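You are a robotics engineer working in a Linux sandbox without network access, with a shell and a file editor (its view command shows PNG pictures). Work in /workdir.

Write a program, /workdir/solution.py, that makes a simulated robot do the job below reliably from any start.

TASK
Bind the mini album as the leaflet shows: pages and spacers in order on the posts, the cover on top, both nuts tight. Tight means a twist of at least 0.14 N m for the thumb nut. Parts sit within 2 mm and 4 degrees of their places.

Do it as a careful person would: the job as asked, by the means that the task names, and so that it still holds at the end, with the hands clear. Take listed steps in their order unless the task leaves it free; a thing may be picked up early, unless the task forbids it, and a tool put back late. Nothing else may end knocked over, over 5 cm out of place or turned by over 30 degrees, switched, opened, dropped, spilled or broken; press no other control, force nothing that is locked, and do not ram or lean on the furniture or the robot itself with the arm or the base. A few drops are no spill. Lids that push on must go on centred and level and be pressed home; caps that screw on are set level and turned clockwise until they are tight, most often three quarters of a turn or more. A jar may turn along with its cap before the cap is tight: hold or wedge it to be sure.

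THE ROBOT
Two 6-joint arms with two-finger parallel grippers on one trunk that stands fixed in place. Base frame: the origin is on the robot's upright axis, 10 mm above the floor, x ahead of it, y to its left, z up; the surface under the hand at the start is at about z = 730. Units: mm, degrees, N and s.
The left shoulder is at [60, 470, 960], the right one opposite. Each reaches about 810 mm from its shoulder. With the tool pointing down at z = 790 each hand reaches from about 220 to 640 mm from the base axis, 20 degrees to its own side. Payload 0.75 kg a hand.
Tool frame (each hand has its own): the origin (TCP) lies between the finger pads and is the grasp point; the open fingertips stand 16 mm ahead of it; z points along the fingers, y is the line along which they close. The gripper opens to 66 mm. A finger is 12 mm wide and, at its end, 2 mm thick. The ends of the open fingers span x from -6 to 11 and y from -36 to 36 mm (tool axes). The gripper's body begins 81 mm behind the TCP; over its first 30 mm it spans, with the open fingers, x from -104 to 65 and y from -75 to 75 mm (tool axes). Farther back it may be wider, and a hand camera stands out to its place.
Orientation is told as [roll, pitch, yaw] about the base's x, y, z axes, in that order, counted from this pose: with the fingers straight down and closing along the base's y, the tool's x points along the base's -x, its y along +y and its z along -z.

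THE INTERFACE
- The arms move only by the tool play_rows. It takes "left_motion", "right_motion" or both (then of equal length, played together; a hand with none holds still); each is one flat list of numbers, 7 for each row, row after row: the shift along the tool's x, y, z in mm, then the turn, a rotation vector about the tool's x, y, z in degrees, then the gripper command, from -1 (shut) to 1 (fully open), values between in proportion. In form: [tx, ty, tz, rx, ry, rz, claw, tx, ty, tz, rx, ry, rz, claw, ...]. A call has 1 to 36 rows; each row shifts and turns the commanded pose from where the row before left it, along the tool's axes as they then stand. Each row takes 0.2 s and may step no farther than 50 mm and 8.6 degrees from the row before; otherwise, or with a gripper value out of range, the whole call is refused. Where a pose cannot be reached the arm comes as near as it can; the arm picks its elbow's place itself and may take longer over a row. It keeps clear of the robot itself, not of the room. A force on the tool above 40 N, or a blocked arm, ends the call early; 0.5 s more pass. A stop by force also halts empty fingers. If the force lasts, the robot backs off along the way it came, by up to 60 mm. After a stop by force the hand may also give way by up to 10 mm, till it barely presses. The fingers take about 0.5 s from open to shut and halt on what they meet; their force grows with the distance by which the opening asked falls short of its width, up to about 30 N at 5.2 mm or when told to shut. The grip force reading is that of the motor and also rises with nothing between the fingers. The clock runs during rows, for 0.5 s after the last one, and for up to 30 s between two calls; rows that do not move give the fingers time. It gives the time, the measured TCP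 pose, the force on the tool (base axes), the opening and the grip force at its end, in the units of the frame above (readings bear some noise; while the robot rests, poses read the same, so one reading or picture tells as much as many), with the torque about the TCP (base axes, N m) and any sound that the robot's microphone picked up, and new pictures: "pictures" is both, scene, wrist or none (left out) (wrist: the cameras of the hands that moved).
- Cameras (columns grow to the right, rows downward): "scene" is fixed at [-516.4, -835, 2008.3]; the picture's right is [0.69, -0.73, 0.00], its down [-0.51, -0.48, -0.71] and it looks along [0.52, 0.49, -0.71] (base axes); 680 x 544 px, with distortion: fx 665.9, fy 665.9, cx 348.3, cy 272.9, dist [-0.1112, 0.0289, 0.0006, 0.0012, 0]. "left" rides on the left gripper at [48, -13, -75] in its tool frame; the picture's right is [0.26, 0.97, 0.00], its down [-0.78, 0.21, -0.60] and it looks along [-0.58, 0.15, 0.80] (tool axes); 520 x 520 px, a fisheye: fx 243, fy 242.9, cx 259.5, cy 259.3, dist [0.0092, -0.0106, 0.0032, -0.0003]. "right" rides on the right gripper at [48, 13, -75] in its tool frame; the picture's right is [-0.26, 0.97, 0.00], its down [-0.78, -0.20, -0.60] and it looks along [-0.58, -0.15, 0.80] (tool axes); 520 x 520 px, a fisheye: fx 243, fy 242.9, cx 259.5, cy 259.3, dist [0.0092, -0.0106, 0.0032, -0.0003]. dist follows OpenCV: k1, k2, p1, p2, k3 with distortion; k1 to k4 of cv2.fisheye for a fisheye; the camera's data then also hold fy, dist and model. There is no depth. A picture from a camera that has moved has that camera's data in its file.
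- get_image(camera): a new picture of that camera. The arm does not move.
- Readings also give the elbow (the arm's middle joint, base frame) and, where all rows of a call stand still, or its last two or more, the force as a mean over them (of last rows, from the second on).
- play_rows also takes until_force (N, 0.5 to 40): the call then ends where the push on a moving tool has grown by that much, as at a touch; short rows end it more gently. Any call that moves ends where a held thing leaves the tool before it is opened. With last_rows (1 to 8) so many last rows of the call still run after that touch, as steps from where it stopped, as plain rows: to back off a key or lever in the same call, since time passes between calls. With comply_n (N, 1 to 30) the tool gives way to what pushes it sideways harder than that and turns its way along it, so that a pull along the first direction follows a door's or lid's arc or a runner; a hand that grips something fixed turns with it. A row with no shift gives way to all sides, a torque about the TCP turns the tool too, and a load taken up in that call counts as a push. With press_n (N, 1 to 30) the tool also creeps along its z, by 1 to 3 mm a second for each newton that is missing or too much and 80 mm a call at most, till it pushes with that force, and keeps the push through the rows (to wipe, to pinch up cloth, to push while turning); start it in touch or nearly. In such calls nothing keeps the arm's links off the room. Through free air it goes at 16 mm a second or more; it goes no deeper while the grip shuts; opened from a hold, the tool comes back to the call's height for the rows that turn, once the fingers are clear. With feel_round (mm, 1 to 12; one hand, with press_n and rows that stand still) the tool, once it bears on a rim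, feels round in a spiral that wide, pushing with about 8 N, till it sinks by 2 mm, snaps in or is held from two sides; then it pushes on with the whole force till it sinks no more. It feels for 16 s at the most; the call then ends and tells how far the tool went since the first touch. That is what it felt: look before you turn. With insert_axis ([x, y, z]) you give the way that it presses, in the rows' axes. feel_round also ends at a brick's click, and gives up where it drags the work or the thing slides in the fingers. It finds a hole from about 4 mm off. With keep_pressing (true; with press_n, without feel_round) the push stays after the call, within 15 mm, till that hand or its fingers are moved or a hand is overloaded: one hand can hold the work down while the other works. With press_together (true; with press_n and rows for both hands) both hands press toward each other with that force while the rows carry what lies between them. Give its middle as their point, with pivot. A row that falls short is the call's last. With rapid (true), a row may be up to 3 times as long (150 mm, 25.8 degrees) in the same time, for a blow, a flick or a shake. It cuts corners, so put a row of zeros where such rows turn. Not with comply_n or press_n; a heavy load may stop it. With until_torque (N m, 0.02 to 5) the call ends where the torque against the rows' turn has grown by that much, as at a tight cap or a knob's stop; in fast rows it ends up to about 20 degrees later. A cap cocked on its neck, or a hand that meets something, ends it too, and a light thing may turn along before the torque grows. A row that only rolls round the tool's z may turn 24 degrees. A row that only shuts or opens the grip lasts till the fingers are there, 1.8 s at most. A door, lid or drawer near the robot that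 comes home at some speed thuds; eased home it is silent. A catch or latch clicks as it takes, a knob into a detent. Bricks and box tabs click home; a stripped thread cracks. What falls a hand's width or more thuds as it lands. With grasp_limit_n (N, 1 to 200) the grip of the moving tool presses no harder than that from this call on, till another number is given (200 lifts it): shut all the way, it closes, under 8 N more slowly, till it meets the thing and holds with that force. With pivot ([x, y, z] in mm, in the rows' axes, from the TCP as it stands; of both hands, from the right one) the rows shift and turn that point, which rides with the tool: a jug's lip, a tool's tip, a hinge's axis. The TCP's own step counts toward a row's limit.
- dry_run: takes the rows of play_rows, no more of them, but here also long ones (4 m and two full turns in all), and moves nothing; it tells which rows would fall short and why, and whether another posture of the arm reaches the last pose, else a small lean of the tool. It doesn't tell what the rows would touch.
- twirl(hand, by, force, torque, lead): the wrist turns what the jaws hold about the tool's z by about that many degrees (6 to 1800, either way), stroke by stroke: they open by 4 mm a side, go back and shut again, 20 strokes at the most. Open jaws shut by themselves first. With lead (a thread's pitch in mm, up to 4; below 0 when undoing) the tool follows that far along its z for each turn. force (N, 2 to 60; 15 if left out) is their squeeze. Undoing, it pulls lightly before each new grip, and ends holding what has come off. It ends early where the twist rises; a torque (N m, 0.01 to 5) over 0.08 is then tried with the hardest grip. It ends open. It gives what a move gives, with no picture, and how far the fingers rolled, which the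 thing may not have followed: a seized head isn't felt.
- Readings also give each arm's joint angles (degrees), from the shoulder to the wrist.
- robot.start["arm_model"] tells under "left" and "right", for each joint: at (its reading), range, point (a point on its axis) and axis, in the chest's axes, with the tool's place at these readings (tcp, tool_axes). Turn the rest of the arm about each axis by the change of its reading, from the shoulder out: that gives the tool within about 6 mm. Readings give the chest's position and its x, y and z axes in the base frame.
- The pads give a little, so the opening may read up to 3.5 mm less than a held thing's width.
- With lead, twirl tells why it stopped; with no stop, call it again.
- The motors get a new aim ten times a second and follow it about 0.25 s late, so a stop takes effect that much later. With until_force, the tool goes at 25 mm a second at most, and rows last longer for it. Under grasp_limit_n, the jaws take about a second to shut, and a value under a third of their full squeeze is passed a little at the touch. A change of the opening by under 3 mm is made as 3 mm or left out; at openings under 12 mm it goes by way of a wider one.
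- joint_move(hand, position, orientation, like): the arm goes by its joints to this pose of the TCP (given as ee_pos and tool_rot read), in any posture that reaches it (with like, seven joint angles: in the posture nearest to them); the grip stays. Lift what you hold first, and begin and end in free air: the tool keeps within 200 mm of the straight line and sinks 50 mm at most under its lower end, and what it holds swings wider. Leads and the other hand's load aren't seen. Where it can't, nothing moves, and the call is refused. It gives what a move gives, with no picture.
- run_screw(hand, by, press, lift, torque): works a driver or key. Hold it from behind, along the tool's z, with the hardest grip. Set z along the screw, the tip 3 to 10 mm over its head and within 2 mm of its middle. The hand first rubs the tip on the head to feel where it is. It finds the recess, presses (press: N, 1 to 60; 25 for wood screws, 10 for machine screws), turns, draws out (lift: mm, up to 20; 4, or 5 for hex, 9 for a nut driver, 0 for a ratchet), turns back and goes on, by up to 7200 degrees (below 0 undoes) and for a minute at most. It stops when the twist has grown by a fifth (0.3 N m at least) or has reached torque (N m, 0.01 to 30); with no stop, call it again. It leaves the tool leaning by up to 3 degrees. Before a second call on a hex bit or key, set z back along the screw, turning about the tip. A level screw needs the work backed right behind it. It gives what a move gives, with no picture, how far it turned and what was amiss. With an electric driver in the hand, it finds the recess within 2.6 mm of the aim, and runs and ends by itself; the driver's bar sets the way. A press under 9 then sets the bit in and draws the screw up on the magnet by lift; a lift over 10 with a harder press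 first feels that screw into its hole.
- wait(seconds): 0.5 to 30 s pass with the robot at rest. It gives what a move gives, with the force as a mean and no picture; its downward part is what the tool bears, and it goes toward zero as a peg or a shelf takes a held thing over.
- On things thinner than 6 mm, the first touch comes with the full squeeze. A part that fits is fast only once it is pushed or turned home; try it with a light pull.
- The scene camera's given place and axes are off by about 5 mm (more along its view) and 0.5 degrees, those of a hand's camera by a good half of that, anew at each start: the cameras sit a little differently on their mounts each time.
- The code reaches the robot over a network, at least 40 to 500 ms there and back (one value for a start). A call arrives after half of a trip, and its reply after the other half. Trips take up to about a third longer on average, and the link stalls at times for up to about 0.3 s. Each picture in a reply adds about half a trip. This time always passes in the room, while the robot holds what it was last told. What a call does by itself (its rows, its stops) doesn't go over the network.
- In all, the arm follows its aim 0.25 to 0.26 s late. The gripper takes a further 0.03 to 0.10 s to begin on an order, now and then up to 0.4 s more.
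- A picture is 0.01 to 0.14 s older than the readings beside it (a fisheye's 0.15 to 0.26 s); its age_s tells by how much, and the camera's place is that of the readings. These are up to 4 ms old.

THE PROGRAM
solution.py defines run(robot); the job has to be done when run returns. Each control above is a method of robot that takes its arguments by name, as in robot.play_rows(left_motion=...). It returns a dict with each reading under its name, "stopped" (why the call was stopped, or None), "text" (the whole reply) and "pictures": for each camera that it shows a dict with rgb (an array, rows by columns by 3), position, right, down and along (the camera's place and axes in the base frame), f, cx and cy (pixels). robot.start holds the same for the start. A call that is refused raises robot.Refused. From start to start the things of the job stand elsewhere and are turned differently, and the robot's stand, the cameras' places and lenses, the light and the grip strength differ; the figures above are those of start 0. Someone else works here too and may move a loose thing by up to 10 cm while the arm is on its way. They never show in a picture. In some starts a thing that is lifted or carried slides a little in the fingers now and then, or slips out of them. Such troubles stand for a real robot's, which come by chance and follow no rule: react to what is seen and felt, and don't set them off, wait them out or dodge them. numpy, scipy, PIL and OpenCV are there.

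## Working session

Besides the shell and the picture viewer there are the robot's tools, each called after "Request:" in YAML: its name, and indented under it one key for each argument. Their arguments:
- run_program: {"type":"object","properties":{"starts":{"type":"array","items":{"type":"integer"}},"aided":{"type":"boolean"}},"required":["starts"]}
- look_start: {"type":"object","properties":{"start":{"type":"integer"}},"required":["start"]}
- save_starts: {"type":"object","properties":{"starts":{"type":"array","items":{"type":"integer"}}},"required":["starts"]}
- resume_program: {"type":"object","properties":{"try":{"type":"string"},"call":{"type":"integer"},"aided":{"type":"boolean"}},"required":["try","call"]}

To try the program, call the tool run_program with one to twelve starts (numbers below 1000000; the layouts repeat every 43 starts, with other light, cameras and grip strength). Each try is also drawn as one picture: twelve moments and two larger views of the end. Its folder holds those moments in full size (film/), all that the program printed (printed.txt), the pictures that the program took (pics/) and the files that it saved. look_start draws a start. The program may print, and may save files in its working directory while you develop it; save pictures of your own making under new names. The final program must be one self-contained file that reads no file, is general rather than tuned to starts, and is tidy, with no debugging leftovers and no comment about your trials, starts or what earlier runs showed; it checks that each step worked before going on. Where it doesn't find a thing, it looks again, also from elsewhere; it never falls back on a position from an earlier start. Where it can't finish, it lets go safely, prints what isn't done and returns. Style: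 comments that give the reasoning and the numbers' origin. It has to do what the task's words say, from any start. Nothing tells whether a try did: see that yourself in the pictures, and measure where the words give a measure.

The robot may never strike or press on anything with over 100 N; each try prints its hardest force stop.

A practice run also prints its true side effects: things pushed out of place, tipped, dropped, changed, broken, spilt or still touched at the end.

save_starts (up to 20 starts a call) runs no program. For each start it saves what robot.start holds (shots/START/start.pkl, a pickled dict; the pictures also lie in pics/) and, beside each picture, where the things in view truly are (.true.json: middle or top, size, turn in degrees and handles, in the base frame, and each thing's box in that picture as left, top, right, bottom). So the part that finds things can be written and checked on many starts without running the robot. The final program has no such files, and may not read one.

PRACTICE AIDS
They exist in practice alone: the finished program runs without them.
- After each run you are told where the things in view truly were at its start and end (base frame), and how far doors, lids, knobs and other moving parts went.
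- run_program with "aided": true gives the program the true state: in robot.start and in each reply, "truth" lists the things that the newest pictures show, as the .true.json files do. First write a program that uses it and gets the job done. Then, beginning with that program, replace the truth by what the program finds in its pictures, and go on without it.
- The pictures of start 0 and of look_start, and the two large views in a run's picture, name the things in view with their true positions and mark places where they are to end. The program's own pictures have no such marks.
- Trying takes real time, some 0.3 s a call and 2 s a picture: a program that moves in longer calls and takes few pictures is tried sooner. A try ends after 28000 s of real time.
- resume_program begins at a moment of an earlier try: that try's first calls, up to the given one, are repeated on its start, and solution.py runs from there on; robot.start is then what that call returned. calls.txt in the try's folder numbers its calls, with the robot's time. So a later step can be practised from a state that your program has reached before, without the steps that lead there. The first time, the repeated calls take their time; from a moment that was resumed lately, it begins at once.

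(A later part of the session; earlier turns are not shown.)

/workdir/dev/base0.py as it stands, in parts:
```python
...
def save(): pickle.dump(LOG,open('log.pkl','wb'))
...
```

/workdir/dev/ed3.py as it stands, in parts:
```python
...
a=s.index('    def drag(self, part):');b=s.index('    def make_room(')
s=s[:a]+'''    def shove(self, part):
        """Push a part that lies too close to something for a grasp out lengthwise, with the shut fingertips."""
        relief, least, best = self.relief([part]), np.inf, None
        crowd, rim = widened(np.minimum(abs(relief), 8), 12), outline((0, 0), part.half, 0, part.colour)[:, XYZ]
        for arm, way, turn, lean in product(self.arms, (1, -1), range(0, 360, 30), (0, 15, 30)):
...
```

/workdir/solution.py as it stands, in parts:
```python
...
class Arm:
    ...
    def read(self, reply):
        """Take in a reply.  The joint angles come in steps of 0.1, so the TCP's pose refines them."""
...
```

Request:
run_program:
  starts: [95,96,98,101,102,104,106,107,109,110,112,114]

```text
start 95: the program ran to its end; ended at 881 s after 340 calls; force stops 0; side effects: none; picture: runs/073_start95/film.png
truly, at the start (base frame, mm): album back cover middle [455.0, -7.0, 762.0], turned -103.0 degrees; album page middle [453.0, -217.0, 750.0], turned -103.0 degrees; spacer strip middle [385.0, 220.0, 749.0], turned -103.0 degrees; album page middle [459.0, 203.0, 750.0], turned -103.0 degrees; spacer strip middle [291.0, -179.0, 749.0], turned -103.0 degrees; album page middle [547.0, 182.0, 749.0], turned -103.0 degrees; album front cover middle [369.0, -197.0, 749.0], turned -103.0 degrees; thumb nut middle [573.0, -7.0, 739.0], turned 114.0 degrees; thumb nut middle [569.0, -157.0, 737.0], turned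 93.0 degrees; album project board middle [396.0, 7.0, 739.0], turned -103.0 degrees
truly, at the end (base frame, mm): album back cover middle [268.0, 11.0, 754.0], turned -106.0 degrees; album page middle [265.0, 13.0, 745.0], turned -105.0 degrees; spacer strip middle [285.0, 7.0, 752.0], turned -106.0 degrees; album page middle [264.0, 13.0, 751.0], turned -106.0 degrees; spacer strip middle [285.0, 6.0, 746.0], turned -105.0 degrees; album page middle [265.0, 13.0, 756.0], turned -106.0 degrees; album front cover middle [268.0, 12.0, 759.0], turned -106.0 degrees; thumb nut middle [300.0, 60.0, 767.0], turned 113.0 degrees; thumb nut middle [271.0, -46.0, 767.0], turned 52.0 degrees; tree layer middle [385.0, -591.0, 789.0], turned -103.0 degrees; scalloped mount middle [431.0, -602.0, 789.0], turned -103.0 degrees; battery light bar middle [339.0, -581.0, 747.0], turned -103.0 degrees; grass layer middle [481.0, -614.0, 789.0], turned -103.0 degrees; sky layer middle [525.0, -624.0, 789.0], turned -103.0 degrees; light box case middle [362.0, -797.0, 792.0], turned -103.0 degrees; album project board middle [396.0, 8.0, 739.0], turned -103.0 degrees
The album is bound and both nuts are tight.

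start 96: the program ran to its end; ended at 700 s after 346 calls; force stops 0; side effects: none; picture: runs/073_start96/film.png
truly, at the start (base frame, mm): album back cover middle [531.0, -33.0, 770.0], turned -76.0 degrees; album page middle [627.0, -220.0, 757.0], turned -76.0 degrees; spacer strip middle [365.0, 136.0, 756.0], turned -76.0 degrees; album page middle [439.0, 155.0, 757.0], turned -76.0 degrees; spacer strip middle [466.0, -261.0, 756.0], turned -76.0 degrees; album page middle [526.0, 177.0, 756.0], turned -76.0 degrees; album front cover middle [543.0, -242.0, 756.0], turned -76.0 degrees; thumb nut middle [404.0, -141.0, 753.0], turned 54.0 degrees; thumb nut middle [364.0, -166.0, 753.0], turned -32.0 degrees; album project board middle [473.0, -48.0, 746.0], turned -76.0 degrees
truly, at the end (base frame, mm): album back cover middle [336.0, 4.0, 762.0], turned -80.0 degrees; album page middle [332.0, 3.0, 752.0], turned -80.0 degrees; album page middle [333.0, 3.0, 759.0], turned -80.0 degrees; album page middle [333.0, 3.0, 763.0], turned -81.0 degrees; album front cover middle [336.0, 4.0, 766.0], turned -80.0 degrees; thumb nut middle [344.0, 61.0, 774.0], turned 64.0 degrees; thumb nut middle [363.0, -47.0, 774.0], turned 32.0 degrees; album project board middle [473.0, -48.0, 746.0], turned -76.0 degrees; battery light bar middle [683.0, -597.0, 754.0], turned -78.0 degrees
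The album is bound and both nuts are tight.

start 98: the program ran to its end; ended at 1080 s after 502 calls; force stops 0; side effects: none; picture: runs/073_start98/film.png
truly, at the start (base frame, mm): album back cover middle [402.0, 47.0, 764.0], turned -77.0 degrees; album page middle [493.0, -143.0, 752.0], turned -77.0 degrees; spacer strip middle [240.0, 220.0, 750.0], turned -77.0 degrees; album page middle [314.0, 237.0, 752.0], turned -77.0 degrees; spacer strip middle [331.0, -180.0, 750.0], turned -77.0 degrees; album page middle [402.0, 257.0, 750.0], turned -77.0 degrees; album front cover middle [409.0, -162.0, 750.0], turned -77.0 degrees; thumb nut middle [565.0, -60.0, 739.0], turned 9.0 degrees; thumb nut middle [532.0, 55.0, 739.0], turned 135.0 degrees; album project board middle [344.0, 33.0, 740.0], turned -77.0 degrees; album leaflet middle [664.0, 95.0, 864.0], turned -76.0 degrees
truly, at the end (base frame, mm): album back cover middle [273.0, 1.0, 756.0], turned -80.0 degrees; album page middle [269.0, 0.0, 747.0], turned -81.0 degrees; spacer strip middle [291.0, 4.0, 754.0], turned -80.0 degrees; album page middle [269.0, 0.0, 753.0], turned -80.0 degrees; spacer strip middle [290.0, 3.0, 748.0], turned -81.0 degrees; album page middle [269.0, 0.0, 757.0], turned -81.0 degrees; album front cover middle [273.0, 1.0, 760.0], turned -80.0 degrees; thumb nut middle [300.0, -51.0, 768.0], turned -4.0 degrees; thumb nut middle [281.0, 58.0, 768.0], turned -85.0 degrees; battery light bar middle [557.0, -518.0, 749.0], turned -78.0 degrees; tree layer middle [602.0, -508.0, 791.0], turned -78.0 degrees; scalloped mount middle [649.0, -498.0, 791.0], turned -78.0 degrees; grass layer middle [699.0, -487.0, 791.0], turned -78.0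 degrees; album project board middle [344.0, 33.0, 740.0], turned -77.0 degrees; sky layer middle [743.0, -477.0, 791.0], turned -78.0 degrees
Trying again: the right arm was stopped (stopped in row 5 (right hand): the held thing left the tool).
Trying again: a nut does not get tight.
Trying again: a nut is not on its post.
Trying again: a nut is not where it was.
Trying again: the thumb nut is not where it was.
Trying again: the thumb nut is not where it was.
The album is bound and both nuts are tight.

start 101: the program ran to its end; ended at 738 s after 351 calls; force stops 0; side effects: none; picture: runs/073_start101/film.png
truly, at the start (base frame, mm): album back cover middle [513.0, 95.0, 777.0], turned -77.0 degrees; album page middle [604.0, -95.0, 765.0], turned -77.0 degrees; spacer strip middle [351.0, 268.0, 764.0], turned -77.0 degrees; album page middle [426.0, 285.0, 765.0], turned -77.0 degrees; spacer strip middle [442.0, -132.0, 764.0], turned -77.0 degrees; album page middle [513.0, 305.0, 764.0], turned -77.0 degrees; album front cover middle [520.0, -114.0, 764.0], turned -77.0 degrees; thumb nut middle [355.0, -44.0, 761.0], turned 75.0 degrees; thumb nut middle [353.0, -100.0, 761.0], turned 178.0 degrees; album project board middle [455.0, 81.0, 754.0], turned -77.0 degrees
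truly, at the end (base frame, mm): album page middle [333.0, 2.0, 760.0], turned -79.0 degrees; album page middle [333.0, 2.0, 766.0], turned -79.0 degrees; album page middle [333.0, 2.0, 771.0], turned -79.0 degrees; album front cover middle [337.0, 3.0, 774.0], turned -80.0 degrees; thumb nut middle [364.0, -48.0, 782.0], turned 120.0 degrees; thumb nut middle [344.0, 60.0, 782.0], turned 147.0 degrees; battery light bar middle [656.0, -466.0, 762.0], turned -78.0 degrees; album project board middle [455.0, 81.0, 754.0], turned -77.0 degrees; tree layer middle [702.0, -456.0, 804.0], turned -78.0 degrees; scalloped mount middle [748.0, -446.0, 804.0], turned -78.0 degrees
Trying again: the blue page is not where it was.
The album is bound and both nuts are tight.

start 102: the program ran to its end; ended at 666 s after 318 calls; force stops 0; side effects: none; picture: runs/073_start102/film.png
truly, at the start (base frame, mm): album back cover middle [483.0, 61.0, 775.0], turned -76.0 degrees; album page middle [577.0, -127.0, 763.0], turned -76.0 degrees; spacer strip middle [318.0, 232.0, 762.0], turned -76.0 degrees; album page middle [393.0, 250.0, 763.0], turned -76.0 degrees; spacer strip middle [415.0, -166.0, 762.0], turned -76.0 degrees; album page middle [480.0, 272.0, 762.0], turned -76.0 degrees; album front cover middle [493.0, -147.0, 762.0], turned -76.0 degrees; thumb nut middle [296.0, 56.0, 759.0], turned -120.0 degrees; thumb nut middle [251.0, 268.0, 759.0], turned -66.0 degrees; album project board middle [425.0, 47.0, 752.0], turned -76.0 degrees; album leaflet middle [773.0, 25.0, 876.0], turned -71.0 degrees
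truly, at the end (base frame, mm): album back cover middle [310.0, -7.0, 767.0], turned -83.0 degrees; album page middle [306.0, -8.0, 758.0], turned -83.0 degrees; spacer strip middle [328.0, -4.0, 766.0], turned -83.0 degrees; album page middle [306.0, -7.0, 764.0], turned -83.0 degrees; spacer strip middle [328.0, -5.0, 760.0], turned -83.0 degrees; album page middle [307.0, -7.0, 769.0], turned -83.0 degrees; album front cover middle [310.0, -7.0, 772.0], turned -83.0 degrees; thumb nut middle [334.0, -59.0, 780.0], turned -29.0 degrees; thumb nut middle [321.0, 50.0, 780.0], turned 23.0 degrees; battery light bar middle [637.0, -504.0, 760.0], turned -76.0 degrees; tree layer middle [682.0, -493.0, 802.0], turned -76.0 degrees; album project board middle [425.0, 48.0, 752.0], turned -76.0 degrees; scalloped mount middle [728.0, -482.0, 802.0], turned -76.0 degrees
The album is bound and both nuts are tight.

start 104: the program ran to its end; ended at 680 s after 309 calls; force stops 0; side effects: none; picture: runs/073_start104/film.png
truly, at the start (base frame, mm): album back cover middle [519.0, -136.0, 773.0], turned -101.0 degrees; album page middle [525.0, -346.0, 761.0], turned -101.0 degrees; spacer strip middle [440.0, 88.0, 759.0], turned -101.0 degrees; album page middle [515.0, 73.0, 761.0], turned -101.0 degrees; spacer strip middle [362.0, -314.0, 759.0], turned -101.0 degrees; album page middle [603.0, 56.0, 759.0], turned -101.0 degrees; album front cover middle [440.0, -330.0, 759.0], turned -101.0 degrees; thumb nut middle [673.0, -103.0, 748.0], turned -139.0 degrees; thumb nut middle [623.0, -203.0, 749.0], turned -36.0 degrees; album project board middle [460.0, -125.0, 749.0], turned -101.0 degrees; tree layer middle [472.0,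 -723.0, 800.0], turned -101.0 degrees; battery light bar middle [426.0, -714.0, 758.0], turned -101.0 degrees; scalloped mount middle [519.0, -732.0, 800.0], turned -101.0 degrees; grass layer middle [569.0, -742.0, 800.0], turned -101.0 degrees
truly, at the end (base frame, mm): album back cover middle [354.0, 5.0, 765.0], turned -101.0 degrees; album page middle [350.0, 5.0, 756.0], turned -101.0 degrees; spacer strip middle [372.0, 2.0, 763.0], turned -101.0 degrees; album page middle [350.0, 6.0, 762.0], turned -101.0 degrees; album page middle [351.0, 5.0, 766.0], turned -101.0 degrees; album front cover middle [354.0, 5.0, 769.0], turned -101.0 degrees; thumb nut middle [382.0, 56.0, 777.0], turned -166.0 degrees; thumb nut middle [361.0, -52.0, 777.0], turned -121.0 degrees; album project board middle [460.0, -125.0, 749.0], turned -101.0 degrees; battery light bar middle [426.0, -714.0, 758.0], turned -101.0 degrees; tree layer middle [472.0, -723.0, 800.0], turned -101.0 degrees; scalloped mount middle [519.0, -732.0, 800.0], turned -101.0 degrees; grass layer middle [569.0, -742.0, 800.0], turned -101.0 degrees
The album is bound and both nuts are tight.

start 106: the program ran to its end; ended at 763 s after 331 calls; force stops 0; side effects: none; picture: runs/073_start106/film.png
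truly, at the start (base frame, mm): album back cover middle [460.0, -43.0, 770.0], turned -99.0 degrees; album page middle [476.0, -252.0, 758.0], turned -99.0 degrees; spacer strip middle [373.0, 178.0, 757.0], turned -99.0 degrees; album page middle [448.0, 166.0, 758.0], turned -99.0 degrees; spacer strip middle [311.0, -227.0, 757.0], turned -99.0 degrees; album page middle [537.0, 153.0, 757.0], turned -99.0 degrees; album front cover middle [390.0, -239.0, 757.0], turned -99.0 degrees; thumb nut middle [585.0, -122.0, 745.0], turned 60.0 degrees; thumb nut middle [306.0, 249.0, 754.0], turned -176.0 degrees; album project board middle [401.0, -34.0, 747.0], turned -99.0 degrees
truly, at the end (base frame, mm): album back cover middle [282.0, -1.0, 762.0], turned -98.0 degrees; album page middle [278.0, -1.0, 753.0], turned -98.0 degrees; spacer strip middle [300.0, -4.0, 761.0], turned -98.0 degrees; album page middle [278.0, -1.0, 759.0], turned -98.0 degrees; spacer strip middle [300.0, -3.0, 755.0], turned -98.0 degrees; album page middle [278.0, -1.0, 764.0], turned -98.0 degrees; album front cover middle [283.0, -1.0, 767.0], turned -97.0 degrees; thumb nut middle [293.0, -58.0, 775.0], turned 68.0 degrees; thumb nut middle [307.0, 51.0, 775.0], turned 141.0 degrees; tree layer middle [443.0, -636.0, 797.0], turned -99.0 degrees; battery light bar middle [397.0, -629.0, 755.0], turned -99.0 degrees; scalloped mount middle [490.0, -643.0, 797.0], turned -99.0 degrees; grass layer middle [540.0, -651.0, 797.0], turned -99.0 degrees; sky layer middle [585.0, -658.0, 797.0], turned -99.0 degrees; album project board middle [401.0, -34.0, 747.0], turned -99.0 degrees
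Trying again: a nut is not where it was.
The album is bound and both nuts are tight.

start 107: the program ran to its end; ended at 597 s after 284 calls; force stops 0; side effects: none; picture: runs/073_start107/film.png
truly, at the start (base frame, mm): album back cover middle [506.0, -33.0, 774.0], turned -89.0 degrees; album page middle [557.0, -237.0, 761.0], turned -89.0 degrees; spacer strip middle [381.0, 169.0, 760.0], turned -89.0 degrees; album page middle [458.0, 171.0, 761.0], turned -89.0 degrees; spacer strip middle [391.0, -240.0, 760.0], turned -89.0 degrees; album page middle [548.0, 173.0, 760.0], turned -89.0 degrees; album front cover middle [470.0, -239.0, 760.0], turned -89.0 degrees; thumb nut middle [381.0, -119.0, 757.0], turned 159.0 degrees; thumb nut middle [313.0, -109.0, 757.0], turned 157.0 degrees; album project board middle [446.0, -34.0, 750.0], turned -89.0 degrees
truly, at the end (base frame, mm): album back cover middle [322.0, 6.0, 766.0], turned -92.0 degrees; album page middle [319.0, 5.0, 756.0], turned -92.0 degrees; album page middle [319.0, 7.0, 763.0], turned -93.0 degrees; album page middle [319.0, 5.0, 767.0], turned -92.0 degrees; album front cover middle [323.0, 6.0, 770.0], turned -92.0 degrees; thumb nut middle [338.0, -50.0, 778.0], turned -152.0 degrees; thumb nut middle [343.0, 60.0, 778.0], turned 154.0 degrees; battery light bar middle [517.0, -621.0, 758.0], turned -90.0 degrees; tree layer middle [564.0, -621.0, 800.0], turned -90.0 degrees; scalloped mount middle [612.0, -621.0, 800.0], turned -90.0 degrees; grass layer middle [663.0, -621.0, 800.0], turned -90.0 degrees; album project board middle [446.0, -34.0, 750.0], turned -89.0 degrees
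The album is bound and both nuts are tight.

start 109: the program ran to its end; ended at 731 s after 303 calls; force stops 0; side effects: none; picture: runs/073_start109/film.png
truly, at the start (base frame, mm): album back cover middle [497.0, 2.0, 763.0], turned -99.0 degrees; album page middle [511.0, -208.0, 751.0], turned -99.0 degrees; spacer strip middle [410.0, 223.0, 750.0], turned -99.0 degrees; album page middle [485.0, 211.0, 751.0], turned -99.0 degrees; spacer strip middle [346.0, -182.0, 750.0], turned -99.0 degrees; album page middle [574.0, 197.0, 750.0], turned -99.0 degrees; album front cover middle [425.0, -195.0, 750.0], turned -99.0 degrees; thumb nut middle [371.0, 190.0, 747.0], turned -131.0 degrees; thumb nut middle [316.0, -96.0, 747.0], turned -168.0 degrees; album project board middle [437.0, 11.0, 740.0], turned -99.0 degrees; tree layer middle [480.0, -580.0, 790.0], turned -99.0 degrees; battery light bar middle [434.0, -573.0, 748.0], turned -99.0 degrees; scalloped mount middle [528.0, -588.0, 790.0], turned -99.0 degrees
truly, at the end (base frame, mm): album back cover middle [296.0, -4.0, 755.0], turned -103.0 degrees; album page middle [293.0, -4.0, 746.0], turned -103.0 degrees; spacer strip middle [313.0, -9.0, 754.0], turned -103.0 degrees; album page middle [292.0, -4.0, 752.0], turned -103.0 degrees; spacer strip middle [314.0, -9.0, 748.0], turned -103.0 degrees; album page middle [293.0, -4.0, 757.0], turned -103.0 degrees; album front cover middle [296.0, -5.0, 760.0], turned -103.0 degrees; thumb nut middle [326.0, 45.0, 768.0], turned -169.0 degrees; thumb nut middle [302.0, -62.0, 768.0], turned 145.0 degrees; tree layer middle [480.0, -580.0, 790.0], turned -99.0 degrees; battery light bar middle [434.0, -573.0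, 748.0], turned -99.0 degrees; scalloped mount middle [528.0, -588.0, 790.0], turned -99.0 degrees; grass layer middle [578.0, -596.0, 790.0], turned -99.0 degrees; sky layer middle [623.0, -603.0, 790.0], turned -99.0 degrees
The album is bound and both nuts are tight.

start 110: the program ran to its end; ended at 649 s after 309 calls; force stops 0; side effects: none; picture: runs/073_start110/film.png
truly, at the start (base frame, mm): album back cover middle [507.0, -37.0, 774.0], turned -90.0 degrees; album page middle [552.0, -242.0, 762.0], turned -90.0 degrees; spacer strip middle [388.0, 169.0, 760.0], turned -90.0 degrees; album page middle [464.0, 169.0, 762.0], turned -90.0 degrees; spacer strip middle [386.0, -241.0, 760.0], turned -90.0 degrees; album page middle [554.0, 168.0, 760.0], turned -90.0 degrees; album front cover middle [466.0, -241.0, 760.0], turned -90.0 degrees; thumb nut middle [316.0, 7.0, 757.0], turned 161.0 degrees; thumb nut middle [422.0, -114.0, 757.0], turned 76.0 degrees; album project board middle [447.0, -36.0, 750.0], turned -90.0 degrees
truly, at the end (base frame, mm): album back cover middle [315.0, -10.0, 766.0], turned -94.0 degrees; album page middle [311.0, -10.0, 756.0], turned -94.0 degrees; spacer strip middle [333.0, -11.0, 764.0], turned -94.0 degrees; album page middle [311.0, -9.0, 763.0], turned -94.0 degrees; spacer strip middle [333.0, -12.0, 758.0], turned -94.0 degrees; album page middle [311.0, -10.0, 767.0], turned -94.0 degrees; album front cover middle [315.0, -10.0, 770.0], turned -94.0 degrees; thumb nut middle [337.0, 44.0, 778.0], turned 133.0 degrees; thumb nut middle [329.0, -66.0, 778.0], turned 89.0 degrees; battery light bar middle [529.0, -613.0, 758.0], turned -91.0 degrees; tree layer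 middle [575.0, -613.0, 800.0], turned -91.0 degrees; scalloped mount middle [623.0, -614.0, 801.0], turned -91.0 degrees; album project board middle [447.0, -36.0, 750.0], turned -90.0 degrees; grass layer middle [674.0, -614.0, 801.0], turned -91.0 degrees
Trying again: a nut is not where it was.
The album is bound and both nuts are tight.

start 112: the program ran to its end; ended at 600 s after 267 calls; force stops 0; side effects: none; picture: runs/073_start112/film.png
truly, at the start (base frame, mm): album back cover middle [479.0, -82.0, 769.0], turned -101.0 degrees; album page middle [486.0, -292.0, 757.0], turned -101.0 degrees; spacer strip middle [400.0, 142.0, 756.0], turned -101.0 degrees; album page middle [475.0, 128.0, 757.0], turned -101.0 degrees; spacer strip middle [323.0, -261.0, 756.0], turned -101.0 degrees; album page middle [564.0, 111.0, 756.0], turned -101.0 degrees; album front cover middle [401.0, -276.0, 756.0], turned -101.0 degrees; thumb nut middle [302.0, -125.0, 753.0], turned 18.0 degrees; thumb nut middle [353.0, 33.0, 753.0], turned -105.0 degrees; album project board middle [420.0, -71.0, 746.0], turned -101.0 degrees
truly, at the end (base frame, mm): album back cover middle [307.0, 1.0, 761.0], turned -104.0 degrees; album page middle [303.0, 1.0, 752.0], turned -104.0 degrees; album page middle [303.0, 2.0, 758.0], turned -104.0 degrees; album page middle [304.0, 1.0, 763.0], turned -104.0 degrees; album front cover middle [307.0, 1.0, 766.0], turned -104.0 degrees; thumb nut middle [312.0, -57.0, 774.0], turned 24.0 degrees; thumb nut middle [338.0, 50.0, 774.0], turned -138.0 degrees; tree layer middle [448.0, -660.0, 796.0], turned -97.0 degrees; battery light bar middle [402.0, -655.0, 754.0], turned -97.0 degrees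; scalloped mount middle [495.0, -666.0, 796.0], turned -97.0 degrees; grass layer middle [546.0, -672.0, 796.0], turned -97.0 degrees; album project board middle [420.0, -70.0, 746.0], turned -101.0 degrees; sky layer middle [591.0, -678.0, 796.0], turned -97.0 degrees
The album is bound and both nuts are tight.

start 114: the program ran to its end; ended at 684 s after 314 calls; force stops 0; side effects: none; picture: runs/073_start114/film.png
truly, at the start (base frame, mm): album back cover middle [507.0, 26.0, 762.0], turned -100.0 degrees; album page middle [518.0, -183.0, 750.0], turned -100.0 degrees; spacer strip middle [422.0, 248.0, 749.0], turned -100.0 degrees; album page middle [498.0, 236.0, 750.0], turned -100.0 degrees; spacer strip middle [354.0, -156.0, 749.0], turned -100.0 degrees; album page middle [586.0, 221.0, 749.0], turned -100.0 degrees; album front cover middle [433.0, -169.0, 749.0], turned -100.0 degrees; thumb nut middle [310.0, -30.0, 746.0], turned -104.0 degrees; thumb nut middle [353.0, 118.0, 746.0], turned 110.0 degrees; album project board middle [447.0, 36.0, 739.0], turned -100.0 degrees
truly, at the end (base frame, mm): album back cover middle [306.0, 10.0, 754.0], turned -101.0 degrees; album page middle [302.0, 10.0, 745.0], turned -101.0 degrees; album page middle [302.0, 11.0, 751.0], turned -100.0 degrees; album page middle [302.0, 11.0, 756.0], turned -101.0 degrees; album front cover middle [306.0, 9.0, 759.0], turned -100.0 degrees; thumb nut middle [314.0, -47.0, 767.0], turned -79.0 degrees; thumb nut middle [334.0, 61.0, 767.0], turned 12.0 degrees; tree layer middle [510.0, -552.0, 789.0], turned -96.0 degrees; battery light bar middle [463.0, -548.0, 747.0], turned -96.0 degrees; scalloped mount middle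 [557.0, -557.0, 789.0], turned -96.0 degrees; grass layer middle [608.0, -562.0, 789.0], turned -96.0 degrees; sky layer middle [653.0, -566.0, 789.0], turned -96.0 degrees; album project board middle [447.0, 37.0, 739.0], turned -100.0 degrees
Trying again: the back cover is not where it was.
The album is bound and both nuts are tight.
```

```bash
cd /workdir && python3 -c "
from PIL import Image, ImageDraw
import glob
im=Image.new('RGB',(6*260,2*260))
for i,d in enumerate(sorted(glob.glob('runs/073_*'))):
    f=sorted(glob.glob(d+'/pics/*.png'))[-1]
    p=Image.open(f).convert('RGB').crop((60,0,460,400)).resize((260,260)); ImageDraw.Draw(p).text((4,4),d[-8:],fill='yellow')
    im.paste(p,(260*(i%6),260*(i//6)))
im.save('dev/b.png')
fs=sorted(glob.glob('runs/073_start98/pics/*t.png'));fs=fs[len(fs)//4:];fs=fs[::max(1,len(fs)//40)][:48]
im=Image.new('RGB',(8*200,6*200))
for i,f in enumerate(fs):
    p=Image.open(f).convert('RGB').crop((110,70,410,370)).resize((200,200)); ImageDraw.Draw(p).text((4,4),f.split('/')[-1],fill='red')
    im.paste(p,(200*(i%8),200*(i//8)))
im.save('dev/a.png')"
```

```text
(no output)
```

View /workdir/dev/b.png

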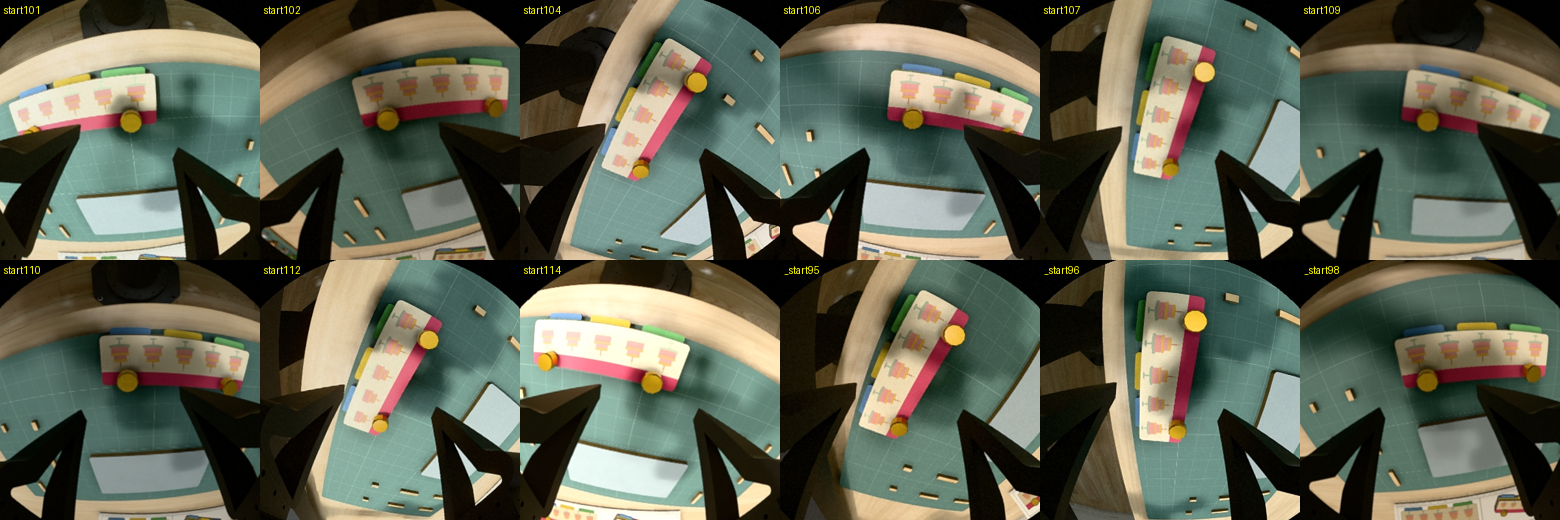

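View /workdir/dev/a.png

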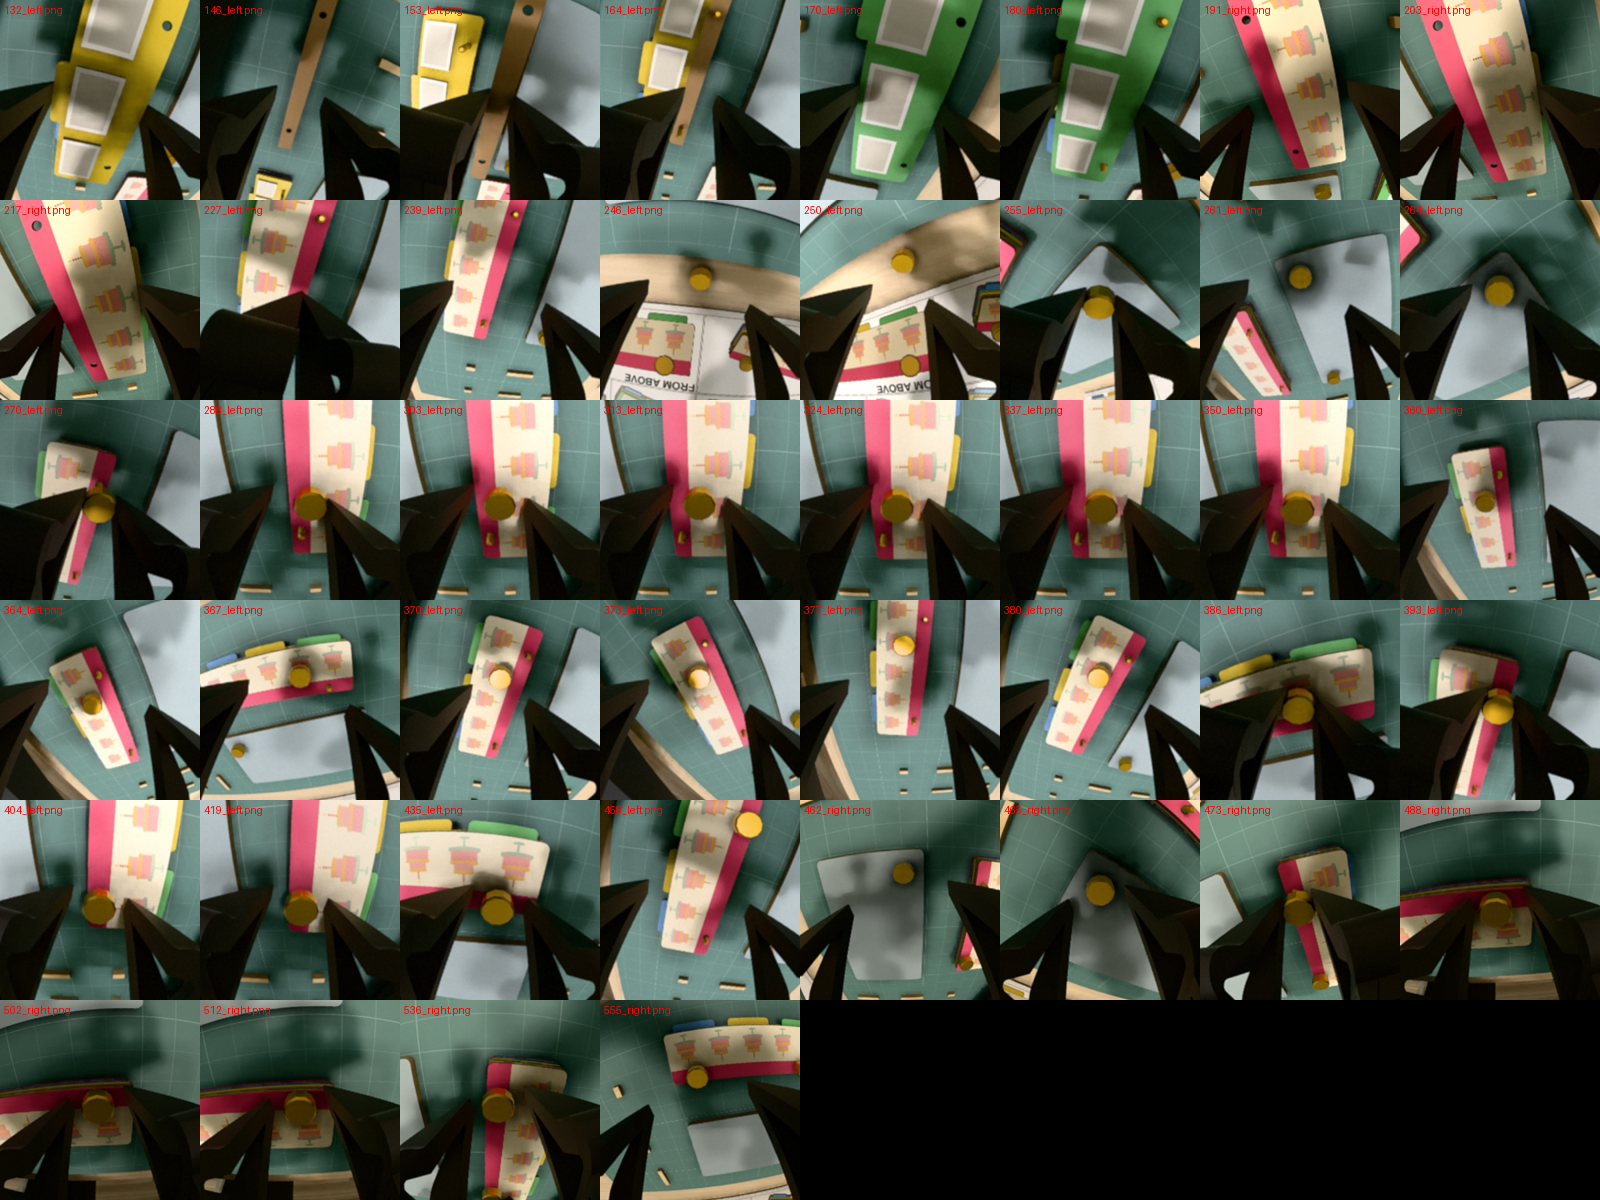

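```bash
cd /workdir && cmp solution.py dev/final_c.txt && echo "identical to tested build" && wc -l solution.py && python -c "import ast;ast.parse(open('solution.py').read());print('parses')" && echo '--- file access / aids:' && (grep -nE "\bopen\(|pickle|imread|imwrite|np\.load|np\.save|truth|\.json" solution.py || echo none) && echo '--- imports:' && grep -nE "^(import|from) " solution.py && ls -la solution.py && ls -dt */ | head
```

```text
identical to tested build
2296 solution.py
parses
--- file access / aids:
none
--- imports:
17:from copy import copy
18:from functools import lru_cache, partial
19:from itertools import chain, product
21:import cv2
22:import numpy as np
23:from scipy.ndimage import gaussian_filter1d, map_coordinates
24:from scipy.optimize import linprog
25:from scipy.spatial.transform import Rotation
-rw-r--r-- 1 agent agent 115094 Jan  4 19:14 solution.py
runs/
dev/
__pycache__/
shots/
src/
pics/
start0/
```

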